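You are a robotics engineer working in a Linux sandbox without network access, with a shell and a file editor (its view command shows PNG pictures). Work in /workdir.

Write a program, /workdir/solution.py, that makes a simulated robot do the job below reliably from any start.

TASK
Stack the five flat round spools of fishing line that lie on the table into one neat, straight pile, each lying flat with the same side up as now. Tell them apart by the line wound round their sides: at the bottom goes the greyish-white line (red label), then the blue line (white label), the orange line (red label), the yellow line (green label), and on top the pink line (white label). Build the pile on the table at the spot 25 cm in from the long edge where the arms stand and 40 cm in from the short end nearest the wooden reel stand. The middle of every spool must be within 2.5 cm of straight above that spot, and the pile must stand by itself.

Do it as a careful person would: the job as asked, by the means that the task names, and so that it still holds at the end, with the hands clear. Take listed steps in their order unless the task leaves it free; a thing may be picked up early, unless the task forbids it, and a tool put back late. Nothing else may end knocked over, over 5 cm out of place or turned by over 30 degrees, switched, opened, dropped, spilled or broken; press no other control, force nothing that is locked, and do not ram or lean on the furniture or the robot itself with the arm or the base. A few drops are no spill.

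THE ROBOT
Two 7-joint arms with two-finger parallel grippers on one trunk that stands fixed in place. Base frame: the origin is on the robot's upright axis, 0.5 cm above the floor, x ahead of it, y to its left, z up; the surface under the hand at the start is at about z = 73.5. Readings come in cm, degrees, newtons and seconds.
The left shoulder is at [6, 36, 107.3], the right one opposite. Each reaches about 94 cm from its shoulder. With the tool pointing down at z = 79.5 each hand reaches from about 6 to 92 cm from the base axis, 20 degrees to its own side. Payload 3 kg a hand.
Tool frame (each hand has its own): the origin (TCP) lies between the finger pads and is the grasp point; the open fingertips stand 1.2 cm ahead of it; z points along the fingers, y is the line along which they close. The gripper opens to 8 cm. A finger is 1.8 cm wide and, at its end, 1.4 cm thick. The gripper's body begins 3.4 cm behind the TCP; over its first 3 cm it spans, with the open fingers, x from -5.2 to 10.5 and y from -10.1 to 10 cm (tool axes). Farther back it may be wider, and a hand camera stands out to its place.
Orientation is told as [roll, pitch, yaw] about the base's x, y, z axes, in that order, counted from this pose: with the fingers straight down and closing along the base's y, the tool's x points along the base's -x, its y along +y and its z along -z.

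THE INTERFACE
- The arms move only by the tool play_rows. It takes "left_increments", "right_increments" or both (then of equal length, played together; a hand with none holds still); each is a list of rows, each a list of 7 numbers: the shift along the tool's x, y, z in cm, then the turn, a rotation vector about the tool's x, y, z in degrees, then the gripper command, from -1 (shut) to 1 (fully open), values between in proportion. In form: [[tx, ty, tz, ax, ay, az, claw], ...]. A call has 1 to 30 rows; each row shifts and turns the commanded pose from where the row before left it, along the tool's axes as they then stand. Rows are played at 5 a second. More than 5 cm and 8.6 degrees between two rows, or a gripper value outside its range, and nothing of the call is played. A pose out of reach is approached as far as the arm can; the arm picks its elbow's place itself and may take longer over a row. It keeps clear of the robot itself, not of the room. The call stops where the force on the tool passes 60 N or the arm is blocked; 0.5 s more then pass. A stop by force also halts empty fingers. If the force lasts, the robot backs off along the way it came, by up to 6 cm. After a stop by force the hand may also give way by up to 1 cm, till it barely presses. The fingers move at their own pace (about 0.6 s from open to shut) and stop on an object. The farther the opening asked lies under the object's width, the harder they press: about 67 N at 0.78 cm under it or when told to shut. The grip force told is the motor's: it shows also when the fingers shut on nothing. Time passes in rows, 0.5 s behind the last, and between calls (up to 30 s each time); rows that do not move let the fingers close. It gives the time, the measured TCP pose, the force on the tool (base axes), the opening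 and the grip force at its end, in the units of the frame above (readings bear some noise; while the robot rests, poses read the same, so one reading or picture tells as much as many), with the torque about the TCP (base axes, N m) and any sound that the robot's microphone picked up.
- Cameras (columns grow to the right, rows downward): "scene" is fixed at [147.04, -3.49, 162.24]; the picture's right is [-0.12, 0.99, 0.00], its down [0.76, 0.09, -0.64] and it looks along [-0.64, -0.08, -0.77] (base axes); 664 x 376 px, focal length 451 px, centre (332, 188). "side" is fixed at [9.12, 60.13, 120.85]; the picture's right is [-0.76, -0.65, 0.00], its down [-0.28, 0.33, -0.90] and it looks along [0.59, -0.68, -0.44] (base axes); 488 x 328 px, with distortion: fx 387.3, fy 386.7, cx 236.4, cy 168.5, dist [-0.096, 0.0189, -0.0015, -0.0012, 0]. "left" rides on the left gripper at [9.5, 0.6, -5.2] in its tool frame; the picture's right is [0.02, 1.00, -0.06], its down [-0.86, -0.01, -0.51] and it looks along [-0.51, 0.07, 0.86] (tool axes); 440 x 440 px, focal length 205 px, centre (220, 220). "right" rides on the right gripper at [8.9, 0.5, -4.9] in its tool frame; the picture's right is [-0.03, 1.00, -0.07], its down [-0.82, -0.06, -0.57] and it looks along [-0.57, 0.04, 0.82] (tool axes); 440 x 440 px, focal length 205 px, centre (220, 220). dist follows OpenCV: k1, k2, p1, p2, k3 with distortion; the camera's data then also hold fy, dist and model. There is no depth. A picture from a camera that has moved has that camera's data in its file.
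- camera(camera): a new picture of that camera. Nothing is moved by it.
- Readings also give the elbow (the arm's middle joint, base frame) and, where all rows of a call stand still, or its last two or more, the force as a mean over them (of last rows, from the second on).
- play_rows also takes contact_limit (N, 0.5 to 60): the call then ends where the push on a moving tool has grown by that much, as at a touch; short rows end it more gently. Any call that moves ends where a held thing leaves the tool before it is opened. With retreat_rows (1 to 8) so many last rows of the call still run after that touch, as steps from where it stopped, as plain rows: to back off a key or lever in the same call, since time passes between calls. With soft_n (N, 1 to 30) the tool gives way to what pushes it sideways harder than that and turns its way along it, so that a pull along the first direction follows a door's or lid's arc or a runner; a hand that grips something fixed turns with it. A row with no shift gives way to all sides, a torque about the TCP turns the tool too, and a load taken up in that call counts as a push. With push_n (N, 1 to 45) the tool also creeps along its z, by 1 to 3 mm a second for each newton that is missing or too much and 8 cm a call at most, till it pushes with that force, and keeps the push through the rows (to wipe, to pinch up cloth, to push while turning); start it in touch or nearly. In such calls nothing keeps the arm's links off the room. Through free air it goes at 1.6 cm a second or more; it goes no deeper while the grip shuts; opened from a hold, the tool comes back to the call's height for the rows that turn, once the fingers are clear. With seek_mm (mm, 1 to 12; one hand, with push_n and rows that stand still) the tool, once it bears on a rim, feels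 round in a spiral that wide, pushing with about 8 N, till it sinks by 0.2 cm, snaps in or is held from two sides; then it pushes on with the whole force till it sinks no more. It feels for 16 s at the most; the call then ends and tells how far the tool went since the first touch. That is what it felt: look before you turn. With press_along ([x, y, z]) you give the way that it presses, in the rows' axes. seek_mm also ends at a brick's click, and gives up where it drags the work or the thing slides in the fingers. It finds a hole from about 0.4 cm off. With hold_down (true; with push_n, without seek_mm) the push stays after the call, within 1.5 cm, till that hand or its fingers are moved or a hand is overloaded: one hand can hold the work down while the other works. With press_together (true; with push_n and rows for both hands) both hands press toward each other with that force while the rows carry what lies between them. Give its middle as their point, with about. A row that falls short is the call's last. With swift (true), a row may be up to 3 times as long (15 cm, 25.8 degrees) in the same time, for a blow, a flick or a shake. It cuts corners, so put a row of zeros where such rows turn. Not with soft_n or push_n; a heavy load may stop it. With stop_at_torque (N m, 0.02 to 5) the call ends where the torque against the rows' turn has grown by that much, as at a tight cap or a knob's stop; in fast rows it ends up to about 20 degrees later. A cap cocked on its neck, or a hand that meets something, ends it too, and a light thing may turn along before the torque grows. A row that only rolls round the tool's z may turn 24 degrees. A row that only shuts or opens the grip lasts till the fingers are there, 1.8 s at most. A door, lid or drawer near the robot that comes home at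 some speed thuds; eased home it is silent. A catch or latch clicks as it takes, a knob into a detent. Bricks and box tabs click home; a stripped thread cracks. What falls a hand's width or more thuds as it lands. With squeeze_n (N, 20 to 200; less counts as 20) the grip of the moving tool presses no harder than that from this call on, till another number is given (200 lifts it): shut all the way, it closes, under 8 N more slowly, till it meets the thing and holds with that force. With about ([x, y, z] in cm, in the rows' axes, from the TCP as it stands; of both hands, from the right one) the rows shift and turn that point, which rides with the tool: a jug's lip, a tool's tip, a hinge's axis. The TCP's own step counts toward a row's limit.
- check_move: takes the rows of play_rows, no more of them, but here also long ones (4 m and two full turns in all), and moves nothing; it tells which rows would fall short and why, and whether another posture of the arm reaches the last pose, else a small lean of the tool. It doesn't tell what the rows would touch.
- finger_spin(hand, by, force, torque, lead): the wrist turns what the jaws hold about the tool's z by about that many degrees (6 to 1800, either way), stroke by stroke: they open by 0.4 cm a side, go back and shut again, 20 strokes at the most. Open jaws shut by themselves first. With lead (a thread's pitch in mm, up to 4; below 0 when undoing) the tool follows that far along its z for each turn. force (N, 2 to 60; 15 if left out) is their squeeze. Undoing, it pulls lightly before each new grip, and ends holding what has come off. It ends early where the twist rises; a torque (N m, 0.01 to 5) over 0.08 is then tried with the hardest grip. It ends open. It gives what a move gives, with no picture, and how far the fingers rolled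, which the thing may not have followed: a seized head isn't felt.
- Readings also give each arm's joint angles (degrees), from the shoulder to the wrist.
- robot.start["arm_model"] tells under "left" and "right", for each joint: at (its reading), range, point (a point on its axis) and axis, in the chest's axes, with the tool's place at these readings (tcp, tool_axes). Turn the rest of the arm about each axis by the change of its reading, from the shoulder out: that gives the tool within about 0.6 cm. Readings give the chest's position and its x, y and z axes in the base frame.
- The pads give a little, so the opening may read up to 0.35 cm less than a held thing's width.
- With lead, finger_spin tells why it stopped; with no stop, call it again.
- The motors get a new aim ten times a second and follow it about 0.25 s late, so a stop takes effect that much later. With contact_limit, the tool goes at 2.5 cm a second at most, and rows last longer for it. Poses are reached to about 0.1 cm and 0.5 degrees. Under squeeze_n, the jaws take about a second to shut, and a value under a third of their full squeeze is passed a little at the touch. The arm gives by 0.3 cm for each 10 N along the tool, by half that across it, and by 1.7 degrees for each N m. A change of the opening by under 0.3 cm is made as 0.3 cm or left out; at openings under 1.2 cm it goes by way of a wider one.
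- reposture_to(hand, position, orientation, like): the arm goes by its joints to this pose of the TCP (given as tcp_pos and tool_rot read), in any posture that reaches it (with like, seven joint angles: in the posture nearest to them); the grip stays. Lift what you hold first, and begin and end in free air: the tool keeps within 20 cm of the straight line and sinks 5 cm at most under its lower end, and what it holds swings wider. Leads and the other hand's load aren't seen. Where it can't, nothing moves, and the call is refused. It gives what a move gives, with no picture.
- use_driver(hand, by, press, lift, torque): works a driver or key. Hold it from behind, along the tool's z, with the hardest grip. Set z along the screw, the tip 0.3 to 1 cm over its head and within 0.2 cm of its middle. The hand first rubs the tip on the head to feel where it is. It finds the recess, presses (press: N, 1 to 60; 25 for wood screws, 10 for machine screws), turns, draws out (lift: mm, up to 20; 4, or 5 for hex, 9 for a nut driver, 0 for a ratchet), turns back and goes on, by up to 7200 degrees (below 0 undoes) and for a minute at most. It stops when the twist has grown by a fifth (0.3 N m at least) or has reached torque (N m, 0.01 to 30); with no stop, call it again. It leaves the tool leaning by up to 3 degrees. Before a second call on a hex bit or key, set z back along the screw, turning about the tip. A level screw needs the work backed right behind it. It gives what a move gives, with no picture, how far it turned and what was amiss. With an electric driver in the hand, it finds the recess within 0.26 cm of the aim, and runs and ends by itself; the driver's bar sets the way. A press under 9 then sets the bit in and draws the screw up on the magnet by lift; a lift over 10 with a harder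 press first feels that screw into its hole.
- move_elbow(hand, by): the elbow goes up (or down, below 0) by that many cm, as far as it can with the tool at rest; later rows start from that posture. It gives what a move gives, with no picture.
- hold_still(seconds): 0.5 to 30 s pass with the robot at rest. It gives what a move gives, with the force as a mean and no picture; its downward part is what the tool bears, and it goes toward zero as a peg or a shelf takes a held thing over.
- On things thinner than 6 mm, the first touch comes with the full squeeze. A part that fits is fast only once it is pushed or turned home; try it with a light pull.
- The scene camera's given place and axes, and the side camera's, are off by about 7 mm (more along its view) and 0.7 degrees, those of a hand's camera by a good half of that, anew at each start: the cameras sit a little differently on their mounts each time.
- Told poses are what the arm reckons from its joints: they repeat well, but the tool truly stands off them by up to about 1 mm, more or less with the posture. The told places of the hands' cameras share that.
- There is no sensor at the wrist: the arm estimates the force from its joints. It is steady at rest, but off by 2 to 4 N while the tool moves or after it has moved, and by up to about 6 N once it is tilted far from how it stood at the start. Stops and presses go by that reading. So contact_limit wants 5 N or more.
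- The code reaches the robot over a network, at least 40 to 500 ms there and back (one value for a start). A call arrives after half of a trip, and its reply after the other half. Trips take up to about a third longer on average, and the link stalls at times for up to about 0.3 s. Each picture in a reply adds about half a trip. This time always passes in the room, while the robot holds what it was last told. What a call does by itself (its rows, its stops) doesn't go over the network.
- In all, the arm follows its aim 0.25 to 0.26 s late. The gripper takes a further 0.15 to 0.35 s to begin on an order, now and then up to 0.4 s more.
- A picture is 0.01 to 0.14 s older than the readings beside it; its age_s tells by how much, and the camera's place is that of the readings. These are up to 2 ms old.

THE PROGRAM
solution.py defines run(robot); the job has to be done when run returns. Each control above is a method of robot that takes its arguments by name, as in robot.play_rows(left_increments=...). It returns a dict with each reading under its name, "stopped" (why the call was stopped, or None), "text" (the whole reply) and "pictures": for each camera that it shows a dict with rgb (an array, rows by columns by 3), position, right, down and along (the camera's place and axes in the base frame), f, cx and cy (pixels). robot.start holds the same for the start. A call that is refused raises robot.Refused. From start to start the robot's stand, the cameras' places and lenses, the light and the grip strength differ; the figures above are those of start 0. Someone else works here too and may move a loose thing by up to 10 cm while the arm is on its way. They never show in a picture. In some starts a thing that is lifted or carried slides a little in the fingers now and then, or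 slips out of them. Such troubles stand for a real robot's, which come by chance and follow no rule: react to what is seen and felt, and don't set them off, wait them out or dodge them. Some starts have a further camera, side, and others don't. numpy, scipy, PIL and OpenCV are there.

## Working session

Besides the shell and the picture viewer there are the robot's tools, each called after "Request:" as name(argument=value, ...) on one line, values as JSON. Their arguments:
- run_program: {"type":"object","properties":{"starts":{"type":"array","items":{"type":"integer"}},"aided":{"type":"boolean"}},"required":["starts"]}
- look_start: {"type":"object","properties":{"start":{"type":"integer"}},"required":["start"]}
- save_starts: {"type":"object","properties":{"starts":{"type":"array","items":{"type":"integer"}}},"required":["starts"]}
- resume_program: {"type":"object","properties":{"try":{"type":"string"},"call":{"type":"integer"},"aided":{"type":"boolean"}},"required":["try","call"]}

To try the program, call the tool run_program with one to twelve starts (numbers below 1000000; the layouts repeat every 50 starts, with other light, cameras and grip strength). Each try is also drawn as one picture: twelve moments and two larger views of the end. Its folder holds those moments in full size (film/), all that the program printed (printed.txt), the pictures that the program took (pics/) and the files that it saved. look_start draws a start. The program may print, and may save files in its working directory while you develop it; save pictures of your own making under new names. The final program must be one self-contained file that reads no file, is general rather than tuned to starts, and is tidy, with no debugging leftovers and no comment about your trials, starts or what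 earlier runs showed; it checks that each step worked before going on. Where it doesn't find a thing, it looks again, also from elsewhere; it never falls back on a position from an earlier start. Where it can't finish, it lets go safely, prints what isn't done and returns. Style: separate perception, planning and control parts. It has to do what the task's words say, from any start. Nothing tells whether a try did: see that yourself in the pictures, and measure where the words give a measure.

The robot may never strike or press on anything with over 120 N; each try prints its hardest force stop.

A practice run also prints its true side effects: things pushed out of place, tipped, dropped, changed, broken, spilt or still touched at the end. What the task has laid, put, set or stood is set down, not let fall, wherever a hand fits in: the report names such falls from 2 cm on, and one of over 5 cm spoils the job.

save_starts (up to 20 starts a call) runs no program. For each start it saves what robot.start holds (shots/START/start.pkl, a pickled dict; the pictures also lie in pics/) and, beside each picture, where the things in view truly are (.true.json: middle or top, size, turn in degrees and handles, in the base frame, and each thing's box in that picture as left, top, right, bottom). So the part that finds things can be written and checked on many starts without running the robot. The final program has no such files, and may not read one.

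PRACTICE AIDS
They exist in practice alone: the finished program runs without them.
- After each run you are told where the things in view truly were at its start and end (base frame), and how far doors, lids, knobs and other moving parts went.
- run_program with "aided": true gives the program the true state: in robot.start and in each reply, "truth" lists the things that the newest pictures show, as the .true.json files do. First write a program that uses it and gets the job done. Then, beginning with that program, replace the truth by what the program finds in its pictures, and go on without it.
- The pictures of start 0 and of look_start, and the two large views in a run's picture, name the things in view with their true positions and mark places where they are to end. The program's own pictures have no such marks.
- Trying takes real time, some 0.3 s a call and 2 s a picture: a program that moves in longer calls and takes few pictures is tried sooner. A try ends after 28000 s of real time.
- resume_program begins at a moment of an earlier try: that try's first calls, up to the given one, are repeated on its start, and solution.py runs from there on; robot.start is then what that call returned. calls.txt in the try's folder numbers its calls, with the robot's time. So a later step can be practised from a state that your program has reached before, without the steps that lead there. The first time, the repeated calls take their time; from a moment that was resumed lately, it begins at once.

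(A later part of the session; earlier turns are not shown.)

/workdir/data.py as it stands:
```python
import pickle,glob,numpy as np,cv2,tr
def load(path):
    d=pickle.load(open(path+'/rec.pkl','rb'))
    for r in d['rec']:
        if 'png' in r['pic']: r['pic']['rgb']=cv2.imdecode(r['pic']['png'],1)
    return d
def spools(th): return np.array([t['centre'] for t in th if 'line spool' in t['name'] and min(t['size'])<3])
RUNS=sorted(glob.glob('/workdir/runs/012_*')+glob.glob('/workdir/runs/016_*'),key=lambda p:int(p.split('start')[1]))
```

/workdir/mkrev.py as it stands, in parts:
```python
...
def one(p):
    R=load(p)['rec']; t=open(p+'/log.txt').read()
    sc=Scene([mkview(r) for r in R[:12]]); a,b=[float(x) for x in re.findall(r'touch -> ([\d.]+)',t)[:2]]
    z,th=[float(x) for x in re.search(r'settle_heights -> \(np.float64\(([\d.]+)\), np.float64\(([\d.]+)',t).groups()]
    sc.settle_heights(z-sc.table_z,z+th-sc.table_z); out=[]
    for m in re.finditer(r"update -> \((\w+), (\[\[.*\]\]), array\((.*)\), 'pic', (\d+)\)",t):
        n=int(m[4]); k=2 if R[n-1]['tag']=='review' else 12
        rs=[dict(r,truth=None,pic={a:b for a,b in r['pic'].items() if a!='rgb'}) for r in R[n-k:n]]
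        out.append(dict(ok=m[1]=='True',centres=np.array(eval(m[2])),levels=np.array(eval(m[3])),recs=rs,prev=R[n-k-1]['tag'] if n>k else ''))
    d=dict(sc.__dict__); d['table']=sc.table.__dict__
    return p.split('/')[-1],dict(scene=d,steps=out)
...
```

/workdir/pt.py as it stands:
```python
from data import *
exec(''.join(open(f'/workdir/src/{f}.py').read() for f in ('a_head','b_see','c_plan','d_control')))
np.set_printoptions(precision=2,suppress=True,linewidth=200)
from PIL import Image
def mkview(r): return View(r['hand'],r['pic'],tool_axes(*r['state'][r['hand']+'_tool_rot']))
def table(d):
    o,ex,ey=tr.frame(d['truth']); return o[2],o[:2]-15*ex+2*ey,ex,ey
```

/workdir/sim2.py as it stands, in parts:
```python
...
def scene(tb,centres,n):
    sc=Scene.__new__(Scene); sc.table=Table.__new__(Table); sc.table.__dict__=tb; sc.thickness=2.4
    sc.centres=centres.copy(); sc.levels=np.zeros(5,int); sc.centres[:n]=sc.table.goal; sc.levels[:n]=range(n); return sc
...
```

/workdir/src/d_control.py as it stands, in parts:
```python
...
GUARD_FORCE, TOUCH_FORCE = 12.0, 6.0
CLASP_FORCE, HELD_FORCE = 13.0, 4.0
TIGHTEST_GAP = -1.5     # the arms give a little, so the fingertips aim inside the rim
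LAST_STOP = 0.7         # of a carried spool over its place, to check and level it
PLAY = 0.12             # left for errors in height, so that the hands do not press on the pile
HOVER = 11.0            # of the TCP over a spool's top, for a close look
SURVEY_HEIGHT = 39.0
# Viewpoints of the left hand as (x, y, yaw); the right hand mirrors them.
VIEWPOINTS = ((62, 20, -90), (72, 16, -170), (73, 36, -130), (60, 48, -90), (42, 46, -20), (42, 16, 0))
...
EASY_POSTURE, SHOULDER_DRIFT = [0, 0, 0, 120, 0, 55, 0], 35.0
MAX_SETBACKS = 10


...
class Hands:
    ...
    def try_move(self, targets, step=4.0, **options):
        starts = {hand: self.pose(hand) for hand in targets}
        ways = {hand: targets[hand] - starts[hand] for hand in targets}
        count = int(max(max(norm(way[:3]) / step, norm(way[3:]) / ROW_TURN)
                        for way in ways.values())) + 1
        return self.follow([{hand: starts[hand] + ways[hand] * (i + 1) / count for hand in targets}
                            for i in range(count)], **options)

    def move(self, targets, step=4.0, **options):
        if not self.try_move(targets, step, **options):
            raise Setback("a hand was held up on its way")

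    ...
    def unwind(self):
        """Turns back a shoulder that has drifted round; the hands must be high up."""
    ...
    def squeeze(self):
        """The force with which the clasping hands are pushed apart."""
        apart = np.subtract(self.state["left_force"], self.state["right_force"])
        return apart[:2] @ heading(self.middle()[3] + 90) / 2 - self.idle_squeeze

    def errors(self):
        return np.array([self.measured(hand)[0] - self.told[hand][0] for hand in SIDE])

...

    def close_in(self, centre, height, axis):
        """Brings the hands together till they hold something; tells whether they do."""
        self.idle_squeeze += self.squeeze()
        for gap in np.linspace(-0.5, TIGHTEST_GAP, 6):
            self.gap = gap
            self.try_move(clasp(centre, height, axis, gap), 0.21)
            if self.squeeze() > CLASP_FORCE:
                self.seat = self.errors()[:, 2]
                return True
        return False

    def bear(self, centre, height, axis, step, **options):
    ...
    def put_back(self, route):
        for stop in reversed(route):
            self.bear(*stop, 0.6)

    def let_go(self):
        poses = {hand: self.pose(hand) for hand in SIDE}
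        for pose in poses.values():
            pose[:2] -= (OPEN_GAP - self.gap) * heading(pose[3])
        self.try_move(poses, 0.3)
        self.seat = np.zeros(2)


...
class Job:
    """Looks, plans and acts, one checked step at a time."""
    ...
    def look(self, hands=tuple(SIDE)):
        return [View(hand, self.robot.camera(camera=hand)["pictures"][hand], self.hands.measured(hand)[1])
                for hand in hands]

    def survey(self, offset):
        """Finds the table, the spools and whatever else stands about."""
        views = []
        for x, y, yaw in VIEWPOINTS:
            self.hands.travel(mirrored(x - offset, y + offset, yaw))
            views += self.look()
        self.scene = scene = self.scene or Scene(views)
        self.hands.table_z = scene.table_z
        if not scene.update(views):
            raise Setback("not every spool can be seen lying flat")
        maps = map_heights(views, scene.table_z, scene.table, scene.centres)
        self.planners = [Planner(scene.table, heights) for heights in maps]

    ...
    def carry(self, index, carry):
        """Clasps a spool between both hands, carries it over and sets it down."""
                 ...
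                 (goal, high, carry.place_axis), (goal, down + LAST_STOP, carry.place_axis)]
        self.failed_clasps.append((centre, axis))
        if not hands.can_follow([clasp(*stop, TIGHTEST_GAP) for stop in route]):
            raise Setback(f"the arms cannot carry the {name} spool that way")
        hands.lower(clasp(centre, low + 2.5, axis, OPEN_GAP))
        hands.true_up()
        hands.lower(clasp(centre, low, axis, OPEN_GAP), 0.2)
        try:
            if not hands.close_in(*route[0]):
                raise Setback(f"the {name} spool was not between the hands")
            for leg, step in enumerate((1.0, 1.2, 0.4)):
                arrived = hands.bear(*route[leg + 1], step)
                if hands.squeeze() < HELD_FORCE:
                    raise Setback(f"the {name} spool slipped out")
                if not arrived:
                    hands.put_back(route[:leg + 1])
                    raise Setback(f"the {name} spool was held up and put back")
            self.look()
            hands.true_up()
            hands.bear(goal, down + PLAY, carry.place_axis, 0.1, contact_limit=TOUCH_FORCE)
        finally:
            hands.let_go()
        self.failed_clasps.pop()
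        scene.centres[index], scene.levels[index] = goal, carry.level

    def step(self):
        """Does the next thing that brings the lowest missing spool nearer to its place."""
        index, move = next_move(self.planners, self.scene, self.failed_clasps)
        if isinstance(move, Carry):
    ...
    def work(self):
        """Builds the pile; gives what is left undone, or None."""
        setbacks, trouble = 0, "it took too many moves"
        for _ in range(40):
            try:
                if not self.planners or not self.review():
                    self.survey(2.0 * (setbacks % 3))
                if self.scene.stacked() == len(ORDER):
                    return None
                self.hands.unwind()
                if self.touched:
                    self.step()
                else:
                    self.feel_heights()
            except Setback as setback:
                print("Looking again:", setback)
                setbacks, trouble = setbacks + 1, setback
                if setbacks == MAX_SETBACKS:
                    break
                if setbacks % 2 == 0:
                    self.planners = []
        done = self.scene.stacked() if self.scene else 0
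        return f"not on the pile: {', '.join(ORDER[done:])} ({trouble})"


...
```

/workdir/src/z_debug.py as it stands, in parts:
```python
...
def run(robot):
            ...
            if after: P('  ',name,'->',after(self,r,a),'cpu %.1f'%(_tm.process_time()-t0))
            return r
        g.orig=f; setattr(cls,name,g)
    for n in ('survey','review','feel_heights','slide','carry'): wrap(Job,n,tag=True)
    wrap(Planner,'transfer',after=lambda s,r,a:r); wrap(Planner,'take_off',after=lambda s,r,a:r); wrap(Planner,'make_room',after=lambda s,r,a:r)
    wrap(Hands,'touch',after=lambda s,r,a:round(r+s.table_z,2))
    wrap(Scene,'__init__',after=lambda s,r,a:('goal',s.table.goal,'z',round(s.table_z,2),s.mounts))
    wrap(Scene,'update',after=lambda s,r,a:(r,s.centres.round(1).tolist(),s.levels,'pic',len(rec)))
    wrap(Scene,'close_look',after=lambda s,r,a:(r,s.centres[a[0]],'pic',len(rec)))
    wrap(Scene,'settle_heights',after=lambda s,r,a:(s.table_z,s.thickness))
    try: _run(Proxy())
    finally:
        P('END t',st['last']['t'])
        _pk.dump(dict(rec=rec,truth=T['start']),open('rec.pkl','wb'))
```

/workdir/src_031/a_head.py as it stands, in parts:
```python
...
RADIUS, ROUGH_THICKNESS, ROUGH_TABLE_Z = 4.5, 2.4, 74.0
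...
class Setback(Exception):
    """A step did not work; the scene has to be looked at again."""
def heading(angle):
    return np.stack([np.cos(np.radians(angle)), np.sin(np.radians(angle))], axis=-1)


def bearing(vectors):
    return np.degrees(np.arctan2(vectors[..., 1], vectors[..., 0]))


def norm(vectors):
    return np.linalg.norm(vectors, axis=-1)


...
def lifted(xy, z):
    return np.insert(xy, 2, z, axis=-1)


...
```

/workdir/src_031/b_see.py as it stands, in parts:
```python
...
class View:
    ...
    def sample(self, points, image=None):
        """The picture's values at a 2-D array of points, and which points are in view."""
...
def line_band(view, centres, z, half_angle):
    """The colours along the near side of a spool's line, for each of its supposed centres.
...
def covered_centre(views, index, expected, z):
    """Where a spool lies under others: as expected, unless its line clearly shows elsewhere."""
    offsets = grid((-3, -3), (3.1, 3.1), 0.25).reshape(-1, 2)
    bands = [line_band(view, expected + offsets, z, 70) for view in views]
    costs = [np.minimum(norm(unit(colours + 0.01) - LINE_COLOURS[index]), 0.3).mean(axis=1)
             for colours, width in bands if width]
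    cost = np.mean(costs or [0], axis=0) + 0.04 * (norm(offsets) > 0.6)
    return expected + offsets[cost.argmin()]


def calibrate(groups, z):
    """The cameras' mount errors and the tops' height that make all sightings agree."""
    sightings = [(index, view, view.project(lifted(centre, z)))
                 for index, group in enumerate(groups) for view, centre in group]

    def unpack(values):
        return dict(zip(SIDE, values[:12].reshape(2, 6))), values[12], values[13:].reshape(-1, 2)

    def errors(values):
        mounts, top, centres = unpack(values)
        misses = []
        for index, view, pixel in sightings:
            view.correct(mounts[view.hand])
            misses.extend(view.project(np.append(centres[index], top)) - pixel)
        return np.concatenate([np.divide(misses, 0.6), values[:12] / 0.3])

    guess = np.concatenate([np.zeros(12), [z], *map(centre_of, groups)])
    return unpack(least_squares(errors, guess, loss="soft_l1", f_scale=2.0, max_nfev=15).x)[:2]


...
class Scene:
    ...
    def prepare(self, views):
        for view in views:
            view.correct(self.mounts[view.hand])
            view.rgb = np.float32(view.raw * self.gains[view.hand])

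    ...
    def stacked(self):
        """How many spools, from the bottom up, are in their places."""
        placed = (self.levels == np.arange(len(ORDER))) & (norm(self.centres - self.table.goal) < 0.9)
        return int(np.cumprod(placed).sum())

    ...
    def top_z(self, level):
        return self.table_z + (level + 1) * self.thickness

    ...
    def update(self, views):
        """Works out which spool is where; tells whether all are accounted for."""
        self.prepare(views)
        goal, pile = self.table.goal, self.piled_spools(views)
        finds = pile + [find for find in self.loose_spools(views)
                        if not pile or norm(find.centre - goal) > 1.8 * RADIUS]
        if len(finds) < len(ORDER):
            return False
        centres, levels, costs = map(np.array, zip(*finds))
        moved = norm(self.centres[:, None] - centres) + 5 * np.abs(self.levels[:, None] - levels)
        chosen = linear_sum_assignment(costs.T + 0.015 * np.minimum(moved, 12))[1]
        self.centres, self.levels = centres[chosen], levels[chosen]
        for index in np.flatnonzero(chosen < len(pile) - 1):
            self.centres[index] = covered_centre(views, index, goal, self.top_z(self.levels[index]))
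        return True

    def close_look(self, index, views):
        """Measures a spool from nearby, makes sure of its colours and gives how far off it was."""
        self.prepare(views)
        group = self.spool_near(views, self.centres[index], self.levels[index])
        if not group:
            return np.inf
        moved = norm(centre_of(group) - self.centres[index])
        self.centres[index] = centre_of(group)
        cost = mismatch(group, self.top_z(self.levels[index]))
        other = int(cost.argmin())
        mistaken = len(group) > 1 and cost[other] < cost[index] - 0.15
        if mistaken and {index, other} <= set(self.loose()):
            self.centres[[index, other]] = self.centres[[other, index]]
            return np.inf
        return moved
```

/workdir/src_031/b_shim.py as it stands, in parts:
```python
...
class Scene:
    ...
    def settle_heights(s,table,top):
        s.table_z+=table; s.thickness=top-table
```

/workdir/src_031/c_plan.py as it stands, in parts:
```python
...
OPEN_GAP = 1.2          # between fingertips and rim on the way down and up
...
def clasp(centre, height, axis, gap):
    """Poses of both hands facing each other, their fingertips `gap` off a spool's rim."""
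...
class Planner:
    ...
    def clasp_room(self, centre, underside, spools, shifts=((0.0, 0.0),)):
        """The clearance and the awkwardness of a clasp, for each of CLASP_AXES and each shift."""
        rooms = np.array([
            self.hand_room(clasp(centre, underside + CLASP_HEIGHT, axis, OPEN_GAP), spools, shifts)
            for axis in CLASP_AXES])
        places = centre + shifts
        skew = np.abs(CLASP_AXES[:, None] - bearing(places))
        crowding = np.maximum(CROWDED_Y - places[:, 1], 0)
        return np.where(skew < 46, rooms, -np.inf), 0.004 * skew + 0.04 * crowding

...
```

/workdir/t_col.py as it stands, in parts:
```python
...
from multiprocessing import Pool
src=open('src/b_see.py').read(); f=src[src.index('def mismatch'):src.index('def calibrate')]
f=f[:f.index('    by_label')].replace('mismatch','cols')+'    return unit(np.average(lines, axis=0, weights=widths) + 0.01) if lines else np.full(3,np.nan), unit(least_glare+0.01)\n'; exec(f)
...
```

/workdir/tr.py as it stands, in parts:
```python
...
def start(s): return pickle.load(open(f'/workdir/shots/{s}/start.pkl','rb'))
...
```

View /workdir/hov.png

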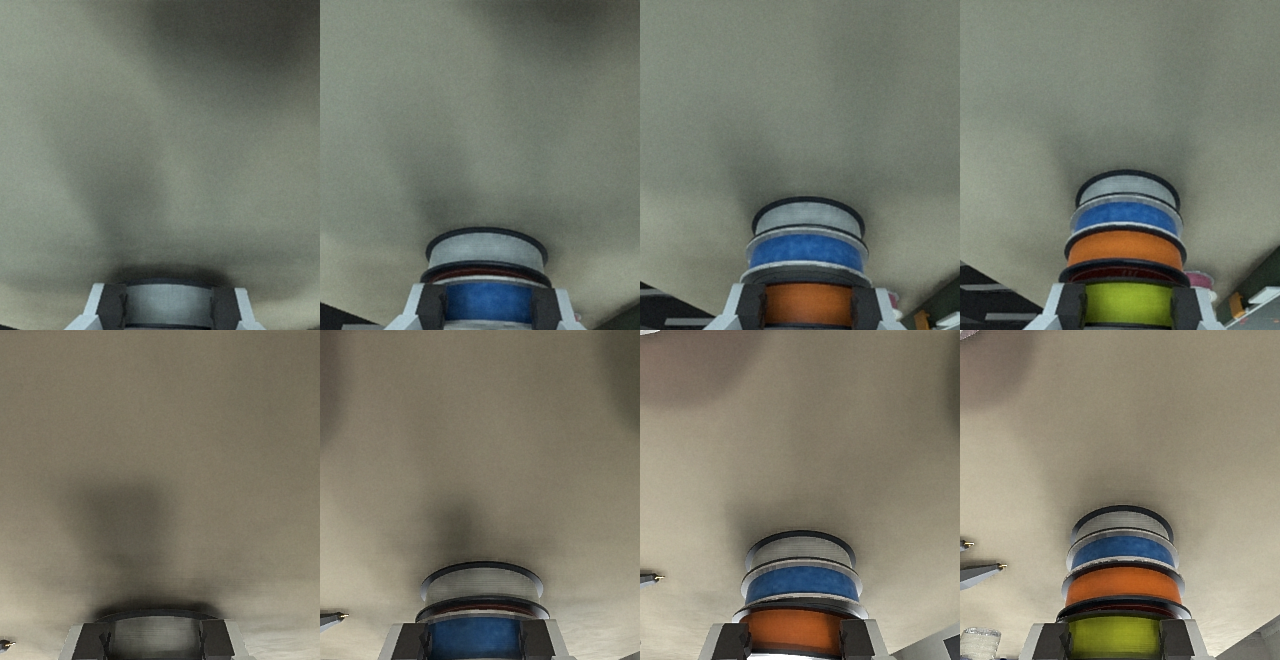

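```bash
cd /workdir && for f in runs/02[0156]_*/log.txt runs/03[23]_*/log.txt; do awk -v f=$f '/^> carry/{c=$0} /close_look/{l=$0} /check / && !/every row is in reach/{print substr(f,6,12), c, l, $0}' $f; done | sed -e 's/np.float64//g; s/np.int64//g; s/array//g; s/  */ /g; s/Carry//; s/close_look -> (([0-9.e-]*),//; s/.pic., [0-9]*) cpu 0.0//; s/\([0-9]\.[0-9]\)[0-9]*/\1/g' | cut -c1-330
cat > t_rim.py <<'E'
from pt import *
import sys,re
def rim(view, centre, z):
    arc = centre + RADIUS * heading(bearing(view.position[:2] - centre) + np.arange(-40, 41, 10))
    colours, _ = view.sample(np.array([lifted(arc, z - depth) for depth in np.arange(0.5, 3.0, 0.1)]))
    return np.ptp(np.log(colours + 0.05), axis=0).max(axis=-1).min()
for p in sorted(glob.glob(f'runs/{sys.argv[1]}_*')):
    R=load(p)['rec']; t=open(p+'/log.txt').read(); sc=Scene([mkview(r) for r in R[:12]])
    z,th=[float(x) for x in re.search(r'settle_heights -> \(np.float64\(([\d.]+)\), np.float64\(([\d.]+)',t).groups()]
    sc.settle_heights(z-sc.table_z,z+th-sc.table_z); out=[]
    for k in range(5):
        V=[mkview(r) for r in R if r['tag']==f'carry{k}' and r['state']['left_force'][1]-r['state']['right_force'][1]>12][:2]
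        if not V: continue
        sc.prepare(V); f=lambda o:min(rim(v,sc.table.goal+o,sc.top_z(k-1)) for v in V)
        out.append(f"{k}: {f(0):.2f} 1cm {min(f(heading(a)) for a in range(0,360,45)):.2f} 5cm {max(f(5*heading(a)) for a in range(0,360,45)):.2f}")
    print(p[5:],' | '.join(out))
E
python3 t_rim.py 033
```

```text
021_start127 > carry 4 (pick_axis=(20), place_axis=(-10), height=(11.4))  ([ 50.4, -22. ]),  check left hand would fall short: row 1 (row 1: the arm would meet the other arm; short by 1.1 cm and 0.0 degrees; another posture of the arm reaches the last pose)
026_start130 > carry 4 (pick_axis=(10), place_axis=(0), height=(11.3))  ([ 58.4, -28.7]),  check left hand would fall short: row 1 (row 1: the arm would meet the other arm; short by 1.1 cm and 0.0 degrees; another posture of the arm reaches the last pose)
026_start130 > carry 4 (pick_axis=(-10), place_axis=(-10), height=(11.3))  ([ 56.2, -30.5]),  check left hand would fall short: row 1 (row 1: the arm would meet the other arm; short by 1.1 cm and 0.0 degrees; another posture of the arm reaches the last pose)
026_start131 > carry 3 (pick_axis=(10), place_axis=(-10), height=(8.9))  ([ 53. , -28.8]),  check left hand would fall short: row 1 (row 1: the arm would meet the other arm; short by 1.1 cm and 0.0 degrees; another posture of the arm reaches the last pose)
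026_start131 > carry 3 (pick_axis=(10), place_axis=(-10), height=(8.9))  ([ 54.7, -33. ]),  check left hand would fall short: row 1 (row 1: the arm would meet the other arm; short by 1.1 cm and 0.0 degrees; another posture of the arm reaches the last pose)
026_start131 > carry 3 (pick_axis=(10), place_axis=(-10), height=(8.9))  ([ 52. , -36.6]),  check left hand would fall short: row 1 (row 1: the arm would meet the other arm; short by 1.1 cm and 0.0 degrees; another posture of the arm reaches the last pose)
032_start143 > carry 3 (pick_axis=(10), place_axis=(-10), height=(8.9), to=([ 60.4 , -12.5]), level=3)  ([ 52.6, -31.8]),  check left hand would fall short: row 2 (row 2: the arm would meet the other arm; short by 5.8 cm and 0.0 degrees; another posture of the arm reaches the last pose)
032_start143 > carry 2 (pick_axis=(-10), place_axis=(10), height=(6.5), to=([ 50.6 , -28.7]), level=0)  ([ 61. , -10.5]),  check left hand would fall short: row 4 (row 4: the arm would meet the other arm; short by 5.0 cm and 0.0 degrees; no clear posture reaches the last pose from here; it does with the tool turned by [12.0, -8
032_start143 > carry 4 (pick_axis=(10), place_axis=(-10), height=(11.3), to=([ 60.4 , -12.5]), level=4)  ([ 52.6, -37.1]),  check left hand would fall short: row 1 (row 1: the arm would meet the other arm; short by 1.1 cm and 0.0 degrees; another posture of the arm reaches the last pose)
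032_start143 > carry 4 (pick_axis=(10), place_axis=(-10), height=(11.3), to=([ 60.4 , -12.5]), level=4)  ([ 52.6, -37.1]),  check left hand would fall short: row 1 (row 1: the arm would meet the other arm; short by 1.1 cm and 0.0 degrees; another posture of the arm reaches the last pose)
032_start143 > carry 4 (pick_axis=(10), place_axis=(-10), height=(11.3), to=([ 60.4 , -12.5]), level=4)  ([ 49.2, -34.4]),  check left hand would fall short: row 1 (row 1: the arm would meet the other arm; short by 1.1 cm and 0.0 degrees; another posture of the arm reaches the last pose)
033_start143 > carry 3 (pick_axis=(10), place_axis=(-10), height=(8.9), to=([ 60.3, -12.5]), level=3)  ([ 52.6, -31.3]),  check left hand would fall short: row 2 (row 2: the arm would meet the other arm; short by 6.9 cm and 0.0 degrees; another posture of the arm reaches the last pose)
033_start143 > carry 3 (pick_axis=(10), place_axis=(-10), height=(8.9), to=([ 60.3, -12.5]), level=3)  ([ 53.4, -35.8]),  check left hand would fall short: row 2 (row 2: the arm would meet the other arm; short by 5.8 cm and 0.0 degrees; another posture of the arm reaches the last pose)
033_start143 > carry 3 (pick_axis=(10), place_axis=(-10), height=(8.9), to=([ 60.3, -12.5]), level=3)  ([ 53.4, -35.8]),  check right hand would fall short: row 3 (row 3: the arm would meet the other arm; short by 11.9 cm and 10.0 degrees; no clear posture reaches the last pose from here)
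033_start143 > carry 3 (pick_axis=(10), place_axis=(-10), height=(8.9), to=([ 60.3, -12.5]), level=3)  ([ 49.2, -34.1]),  check left hand would fall short: row 2 (row 2: the arm would meet the other arm; short by 3.5 cm and 0.0 degrees; another posture of the arm reaches the last pose)
033_start129 0: 0.18 1cm 0.07 5cm 0.12 | 1: 1.17 1cm 0.22 5cm 0.13 | 2: 1.04 1cm 0.32 5cm 0.15 | 3: 1.12 1cm 0.10 5cm 0.16
033_start134 0: 0.12 1cm 0.08 5cm 0.09 | 1: 1.16 1cm 0.14 5cm 0.14 | 2: 1.05 1cm 0.25 5cm 0.13 | 3: 1.29 1cm 0.13 5cm 0.15
033_start143 0: 0.14 1cm 0.06 5cm 0.13 | 1: 0.64 1cm 0.10 5cm 0.10 | 2: 1.11 1cm 0.23 5cm 0.11 | 3: 1.31 1cm 0.15 5cm 0.08
033_start147 0: 0.12 1cm 0.05 5cm 0.08 | 1: 1.15 1cm 0.13 5cm 0.12 | 2: 1.18 1cm 0.35 5cm 0.11 | 3: 1.42 1cm 0.17 5cm 0.10
```

```bash
cd /workdir && sed -i 's/np.arange(-40, 41, 10))/np.arange(-30, 31, 10))/; s/np.arange(0.5, 3.0, 0.1)/np.arange(0, 3.5, 0.1)/' t_rim.py && python3 t_rim.py 033; python3 - <<'E'
import re,glob,numpy as np
A=[]
for p in sorted(glob.glob('/workdir/runs/02[0156]_*/log.txt')+glob.glob('/workdir/runs/03[23]_*/log.txt')):
    for b in open(p).read().split('\n> ')[1:]:
        if b.startswith('carry') and 'check' in b:
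            ax=int(re.search(r'pick_axis=np.int64\((-?\d+)',b)[1]); m=re.search(r'close_look.*array\(\[\s*([\d.]+)\s*,\s*(-?[\d.]+)',b)
            A.append((round(float(m[2])),round(float(m[1])),ax,'ok' if 'every row' in b and 'SETBACK' not in b else 'NO' if 'every row' not in b else 'BAD'))
print(*[a for a in sorted(A) if a[0]<-21 or a[3]!='ok'])
E
cat sim2.py
```

```text
033_start129 0: 0.37 1cm 0.13 5cm 0.20 | 1: 1.51 1cm 1.07 5cm 0.19 | 2: 1.22 1cm 0.95 5cm 0.27 | 3: 2.04 1cm 1.28 5cm 0.22
033_start134 0: 0.25 1cm 0.14 5cm 0.16 | 1: 1.29 1cm 0.92 5cm 0.18 | 2: 1.34 1cm 0.96 5cm 0.23 | 3: 1.79 1cm 0.97 5cm 0.24
033_start143 0: 0.29 1cm 0.11 5cm 0.18 | 1: 1.46 1cm 0.80 5cm 0.15 | 2: 1.23 1cm 0.98 5cm 0.19 | 3: 2.33 1cm 1.04 5cm 0.16
033_start147 0: 0.18 1cm 0.10 5cm 0.16 | 1: 1.29 1cm 1.08 5cm 0.23 | 2: 1.22 1cm 1.18 5cm 0.17 | 3: 1.96 1cm 0.89 5cm 0.13
(-37, 52, 10, 'NO') (-37, 53, 10, 'NO') (-37, 53, 10, 'NO') (-36, 53, 10, 'NO') (-36, 53, 10, 'NO') (-34, 49, 10, 'NO') (-34, 49, 10, 'NO') (-34, 55, 10, 'ok') (-33, 55, 0, 'ok') (-33, 55, 10, 'NO') (-33, 55, 10, 'ok') (-33, 56, 10, 'ok') (-32, 51, 10, 'ok') (-32, 53, 10, 'NO') (-32, 57, 10, 'ok') (-31, 53, 10, 'NO') (-31, 57, 0, 'ok') (-31, 57, 10, 'ok') (-30, 54, 10, 'ok') (-30, 56, -10, 'NO') (-29, 53, 10, 'NO') (-29, 58, 10, 'NO') (-28, 53, 10, 'ok') (-28, 55, 0, 'ok') (-27, 52, 10, 'ok') (-27, 54, 10, 'ok') (-27, 55, 0, 'ok') (-27, 56, 10, 'ok') (-27, 57, -10, 'ok') (-27, 57, 10, 'ok') (-27, 63, 20, 'ok') (-26, 53, 10, 'ok') (-26, 55, 0, 'BAD') (-26, 56, 0, 'ok') (-26, 56, 10, 'ok') (-26, 62, 10, 'ok') (-26, 62, 20, 'ok') (-25, 58, 10, 'ok') (-24, 50, 20, 'ok') (-24, 54, 10, 'ok') (-24, 59, 0, 'ok') (-24, 59, 10, 'ok') (-24, 66, 20, 'ok') (-23, 61, 10, 'ok') (-22, 50, 20, 'NO') (-22, 53, 10, 'ok') (-22, 53, 10, 'ok')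 (-22, 55, 10, 'ok') (-22, 61, -10, 'ok') (-20, 60, 10, 'BAD') (-14, 53, 10, 'BAD') (-11, 61, -10, 'NO') (-1, 50, 20, 'BAD') (1, 53, 10, 'BAD') (22, 61, 20, 'BAD') (28, 60, 0, 'BAD')
from pt import *
import sys,time,os
from multiprocessing import Pool
np.set_printoptions(precision=0,suppress=True)
D=pickle.load(open('maps.pkl','rb')); KEYS=list(D)
def scene(tb,centres,n):
    sc=Scene.__new__(Scene); sc.table=Table.__new__(Table); sc.table.__dict__=tb; sc.thickness=2.4
    sc.centres=centres.copy(); sc.levels=np.zeros(5,int); sc.centres[:n]=sc.table.goal; sc.levels[:n]=range(n); return sc
def play(sc,pls,upto):
    out=[]; loc=lambda c:np.array([(c-sc.table.goal)@sc.table.inward,(c-sc.table.goal)@sc.table.along])
    used=[]
    for k,p in enumerate(pls):
        for name in ('transfer','make_room','take_off'):
            def g(*a,f=getattr(Planner,name),p=p,tag='!'*k+('m' if name=='make_room' else '')):
                r=f(p,*a); used.append(tag); return r
            setattr(p,name,g)
    for it in range(12):
        i=sc.stacked()
        if i>=upto: break
        try: j,m=next_move(pls,sc,[])
        except Setback: out.append(f'{i}:NONE'); break
        if isinstance(m,Carry): out.append(f'{used[-1]}C{j}({m.pick_axis},{m.place_axis},{loc(m.to) if loc(m.to).any() else str()})'); sc.centres[j]=m.to; sc.levels[j]=m.level
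        else: out.append(f'{used[-1]}S{j}({m.hand[0]}{m.yaw}/{m.lean},{loc(m.to)})'); sc.centres[j]=m.to
    else: out.append('LOOP NONE')
    return out
def setup(seed):
    rng=np.random.default_rng(seed); s=KEYS[seed%len(KEYS)]; d=D[s]; i=int(os.environ.get('V',rng.integers(5)))
    sc=scene(d['table'],d['centres'],i); pls=[Planner(sc.table,h) for h in d['maps']]
    box=[t for t in tr.truth(s%50) if t['name']=='tackle box']
    for _ in range(300):
        c=sc.centres[i]+rng.uniform(5,10)*heading(rng.uniform(0,360))
        if box:
            b=box[0]; q=np.abs(np.array([heading(b['yaw']),heading(b['yaw']+90)])@(c-b['centre'][:2]))-np.array(b['size'][:2])/2
            if norm(np.maximum(q,0))<5: continue
        if pls[1].clearance(np.array([[*c,1.]]),RADIUS,[])[0]>-0.3 and sc.table.inset(c)>5 and min(norm(c-p) for p,_ in sc.others(i))>9.5: sc.centres[i]=c; break
    return s,i,sc,pls
def one(seed):
    s,i,sc,pls=setup(seed); t0=time.time(); c=sc.centres[i]-sc.table.goal
    return ' '.join([f'{seed}/{s} {i}@{np.array([c@sc.table.inward,c@sc.table.along])}',*play(sc,pls,i+1),'%.0fs'%(time.time()-t0)])
if __name__=='__main__':
    for r in Pool(2).imap(one,map(int,sys.argv[1:])): print(r,flush=True)
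```

```bash
cd /workdir && python3 - <<'E'
def edit(p):
    global s,path
    path=p; s=open(p).read()
def rep(a,b):
    global s
    assert s.count(a)==1,a
    s=s.replace(a,b); open(path,'w').write(s)
edit('src/d_control.py')
rep("PLAY = 0.12             #","PLAY = 0.2              #")
rep("CLASP_FORCE, HELD_FORCE = 13.0, 4.0","CLASP_FORCE, SLACK_FORCE, HELD_FORCE = 13.0, 8.0, 4.0")
rep('''    def close_in(self, centre, height, axis):
        """Brings the hands together till they hold something; tells whether they do."""
        self.idle_squeeze += self.squeeze()
        for gap in np.linspace(-0.5, TIGHTEST_GAP, 6):
            self.gap = gap
            self.try_move(clasp(centre, height, axis, gap), 0.21)
            if self.squeeze() > CLASP_FORCE:
                self.seat = self.errors()[:, 2]
                return True
        return False
''','''    def tighten(self):
        """Brings the hands together till they press firmly; tells whether they do."""
        middle = self.middle()
        while self.squeeze() < CLASP_FORCE and self.gap > TIGHTEST_GAP + 0.1:
            self.gap = min(self.gap - 0.2, -0.5)
            self.try_move(clasp(middle[:2], *middle[2:], self.gap), 0.21)
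        return self.squeeze() >= CLASP_FORCE

    def take_hold(self):
        """Clasps what lies between the open hands; tells whether there was anything."""
        self.idle_squeeze += self.squeeze()
        firm = self.tighten()
        self.seat = self.errors()[:, 2]
        return firm

    def still_hold(self):
        """Tightens a clasp that has slackened; tells whether the spool is still in it."""
        if self.squeeze() < SLACK_FORCE:
            self.tighten()
        return self.squeeze() > HELD_FORCE
''')
rep('''        self.try_move(poses, 0.3)
        self.seat = np.zeros(2)
''','''        self.try_move(poses, 0.3)
        self.gap, self.seat = OPEN_GAP, np.zeros(2)
''')
rep("if not hands.close_in(*route[0]):","if not hands.take_hold():")
rep("if hands.squeeze() < HELD_FORCE:\n","if not hands.still_hold():\n")
rep('''            self.look()
''','''            if carry.level > 0 and not scene.pile_reaches(carry.level - 1, self.look()):
                hands.put_back(route)
                raise Setback(f"the {name} spool had nothing to rest on and was put back")
''')
rep('''        setbacks, trouble = 0, "it took too many moves"
        for _ in range(40):
''','''        setbacks, highest, trouble = 0, 0, "it took too many moves"
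        for _ in range(MAX_STEPS):
''')
rep('''                    return None
                self.hands.unwind()
''','''                    return None
                if self.scene.stacked() > highest:
                    setbacks, highest = 0, self.scene.stacked()
                self.hands.unwind()
''')
rep("MAX_SETBACKS = 10\n","MAX_STEPS, MAX_SETBACKS = 60, 10     # in all, and for each spool\n")
edit('src/c_plan.py')
rep("0.04 * crowding","0.006 * crowding ** 2")
edit('src/b_see.py')
rep('''def calibrate(groups, z):
''','''def side_contrast(view, centre, z):
    """How much the colour varies down the near side of a spool; little if there is only table."""
    arc = centre + RADIUS * heading(bearing(view.position[:2] - centre) + np.arange(-30, 31, 10))
    colours, _ = view.sample(np.array([lifted(arc, z - depth) for depth in np.arange(0, 3.5, 0.1)]))
    return np.ptp(np.log(colours + 0.05), axis=0).max(axis=-1).min()


def calibrate(groups, z):
''')
rep('''    def close_look(self, index, views):
''','''    def pile_reaches(self, level, views):
        """Whether cameras close beside the goal see a spool there at that level."""
        self.prepare(views)
        return all(side_contrast(view, self.table.goal, self.top_z(level)) > 0.5 for view in views)

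    def close_look(self, index, views):
''')
E
./build.sh debug
grep -h "SETBACK in carry" runs/02[0156]_*/log.txt runs/03[23]_*/log.txt | sed 's/the [a-z-]* spool/X/' | sort | uniq -c
cat > t_cov.py <<'E'
from pt import *
import sys,re
from multiprocessing import Pool
def one(p):
    R=pickle.load(open(p+'/rec.pkl','rb'))['rec']; t=open(p+'/log.txt').read(); out=[]
    for m in re.finditer(r"update -> \(True, (\[\[.*\]\]), array\((.*)\), 'pic', (\d+)\)",t):
        c=np.array(eval(m[1])); lv=np.array(eval(m[2])); n=int(m[3]); S=spools(R[n-1]['truth'])
        z=float(re.search(r'settle_heights -> \(np.float64\(([\d.]+)',t)[1])
        g=np.array([float(x) for x in re.search(r"'goal', array\(\[\s*([\d.]+)\s*,\s*(-?[\d.]+)",t).groups()])
        for i in range(5):
            if lv[i]<lv.max() and norm(c[i]-g)<5:
                q=[s for s in S if abs(s[2]-z-1.2-2.4*lv[i])<.5 and norm(s[:2]-g)<6]
                if q: out.append((p[5:],n,i,lv.max(),q[0][:2]-g,c[i]-g))
    return out
A=sum(Pool(2).map(one,sorted(glob.glob('runs/029_*')+glob.glob('runs/03[023]_*'))),[])
np.set_printoptions(precision=1)
print(len(A),'false alarms',sum(norm(a[4])<.6 and norm(a[5])>=.9 for a in A))
for lo,hi in ((.6,1),(1,1.5),(1.5,2),(2,9)):
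    B=[a for a in A if lo<=norm(a[4])<hi]; print(lo,len(B),'caught',sum(norm(a[5])>=.9 for a in B))
for a in A:
    if norm(a[4])>1.4 and norm(a[5])<.9: print(*a)
E
python3 t_cov.py
```

```text
     13   SETBACK in carry X has moved
      1   SETBACK in carry X was not between the hands
      6   SETBACK in carry a hand was held up on its way
     15   SETBACK in carry the arms cannot carry X that way
818 false alarms 2
0.6 56 caught 0
1 19 caught 5
1.5 15 caught 7
2 21 caught 11
029_start129 184 2 3 [-0.3 -1.4] [0.5 0.3]
029_start129 305 2 3 [-1.7  0.7] [ 0.3 -0.5]
029_start129 387 2 3 [ 4.4 -0.3] [ 0.5 -0. ]
029_start129 427 2 3 [ 1.7 -3.4] [0.  0.3]
029_start58 39 2 3 [-0.4 -1.6] [0.2 0. ]
029_start58 89 2 3 [ 0.2 -1.6] [0.5 0. ]
029_start58 91 2 3 [-0.1  1.5] [ 0.  -0.5]
029_start58 95 2 2 [-0.1  1.5] [ 0.  -0.3]
029_start58 122 2 3 [2.4 1.4] [0.5 0.2]
029_start9 42 2 3 [3.4 2.1] [0.5 0.2]
029_start9 135 2 3 [ 2.2 -1.3] [0.5 0.2]
030_start129 47 2 3 [-0.5 -2.7] [ 0.2 -0.5]
030_start129 197 2 3 [ 0.6 -2. ] [0.2 0.5]
030_start129 220 2 3 [ 0.  -1.8] [0.2 0. ]
030_start134 42 2 3 [-2.8  1.2] [ 0.2 -0.5]
030_start58 104 1 3 [-0.1  2.1] [-0.5  0. ]
032_start143 50 1 3 [0.6 2.1] [0.  0.5]
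032_start143 50 2 3 [0.8 1.8] [ 0.5 -0.2]
032_start147 145 0 1 [0.5 1.4] [0.2 0.5]
```

```bash
cd /workdir && python3 - <<'E'
def edit(p):
    global s,path
    path=p; s=open(p).read()
def rep(a,b):
    global s
    assert s.count(a)==1,a
    s=s.replace(a,b); open(path,'w').write(s)
edit('src/b_see.py')
rep('''        self.centres, self.levels = centres[chosen], levels[chosen]
        for index in np.flatnonzero(chosen < len(pile) - 1):
            self.centres[index] = covered_centre(views, index, goal, self.top_z(self.levels[index]))
        return True
''','''        still_covered = (chosen < len(pile) - 1) & (levels[chosen] == self.levels)
        self.centres = np.where(still_covered[:, None], self.centres, centres[chosen])
        self.levels = levels[chosen]
        return True

    def side_look(self, level, views):
        """Measures the pile's spools under that level with cameras close beside it."""
        self.prepare(views)
        for index in range(level):
            self.centres[index] = covered_centre(views, index, self.table.goal, self.top_z(index))
''')
rep("line_band(view, expected + offsets, z, 70)","line_band(view, expected + offsets, z, 60)")
edit('src/d_control.py')
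rep('''        scene.centres[index], scene.levels[index] = goal, carry.level
''','''        scene.centres[index], scene.levels[index] = goal, carry.level
        if carry.level > 0:
            hands.move(clasp(goal, down + SIDE_LOOK, carry.place_axis, OPEN_GAP), 2.0)
            scene.side_look(carry.level, self.look())
''')
rep('''SURVEY_HEIGHT = 39.0
''','''SIDE_LOOK = 4.5         # the hands rise this far from a set-down to see the pile's sides
SURVEY_HEIGHT = 39.0
''')
E
cat > exp_crook.py <<'E'

def run(robot):
    rng=np.random.default_rng(int(robot.start['left_tcp_pos'][0]*100)); job=Job(robot)
    offs=np.zeros((5,2)); a=int(rng.integers(2))
    for i in (a,a+2): offs[i]=rng.uniform(1.2,3.0)*heading(rng.uniform(0,360))
    keep=Scene.stacked,Scene.pile_reaches,next_move
    def stacked(self): return int(np.cumprod((self.levels==np.arange(5))&(norm(self.centres-self.table.goal)<4.5)).sum())
    def nm(planners,scene,avoid):
        i,m=keep[2](planners,scene,avoid)
        return i,(m._replace(to=m.to+offs[i]) if isinstance(m,Carry) else m)
    Scene.stacked,Scene.pile_reaches,globals()['next_move']=stacked,(lambda s,l,v:True),nm
    print('crooked',offs.round(1).tolist(),job.work(),(job.scene.centres-job.scene.table.goal).round(1).tolist())
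    Scene.stacked,Scene.pile_reaches,globals()['next_move']=keep
    print('mended',job.work())
E
sed -i "s/    wrap(Scene,'close_look'/    wrap(Scene,'side_look',after=lambda s,r,a:(a[0],(s.centres-s.table.goal)[:a[0]].round(1).tolist(),'pic',len(rec))); wrap(Scene,'pile_reaches',after=lambda s,r,a:[round(float(side_contrast(v,s.table.goal,s.top_z(a[0]))),2) for v in a[1]])\n&/" src/z_debug.py
cat src/{a_head,b_see,c_plan,d_control}.py exp_crook.py src/z_debug.py > solution.py && python3 -m py_compile solution.py
```

```text
(no output)
```

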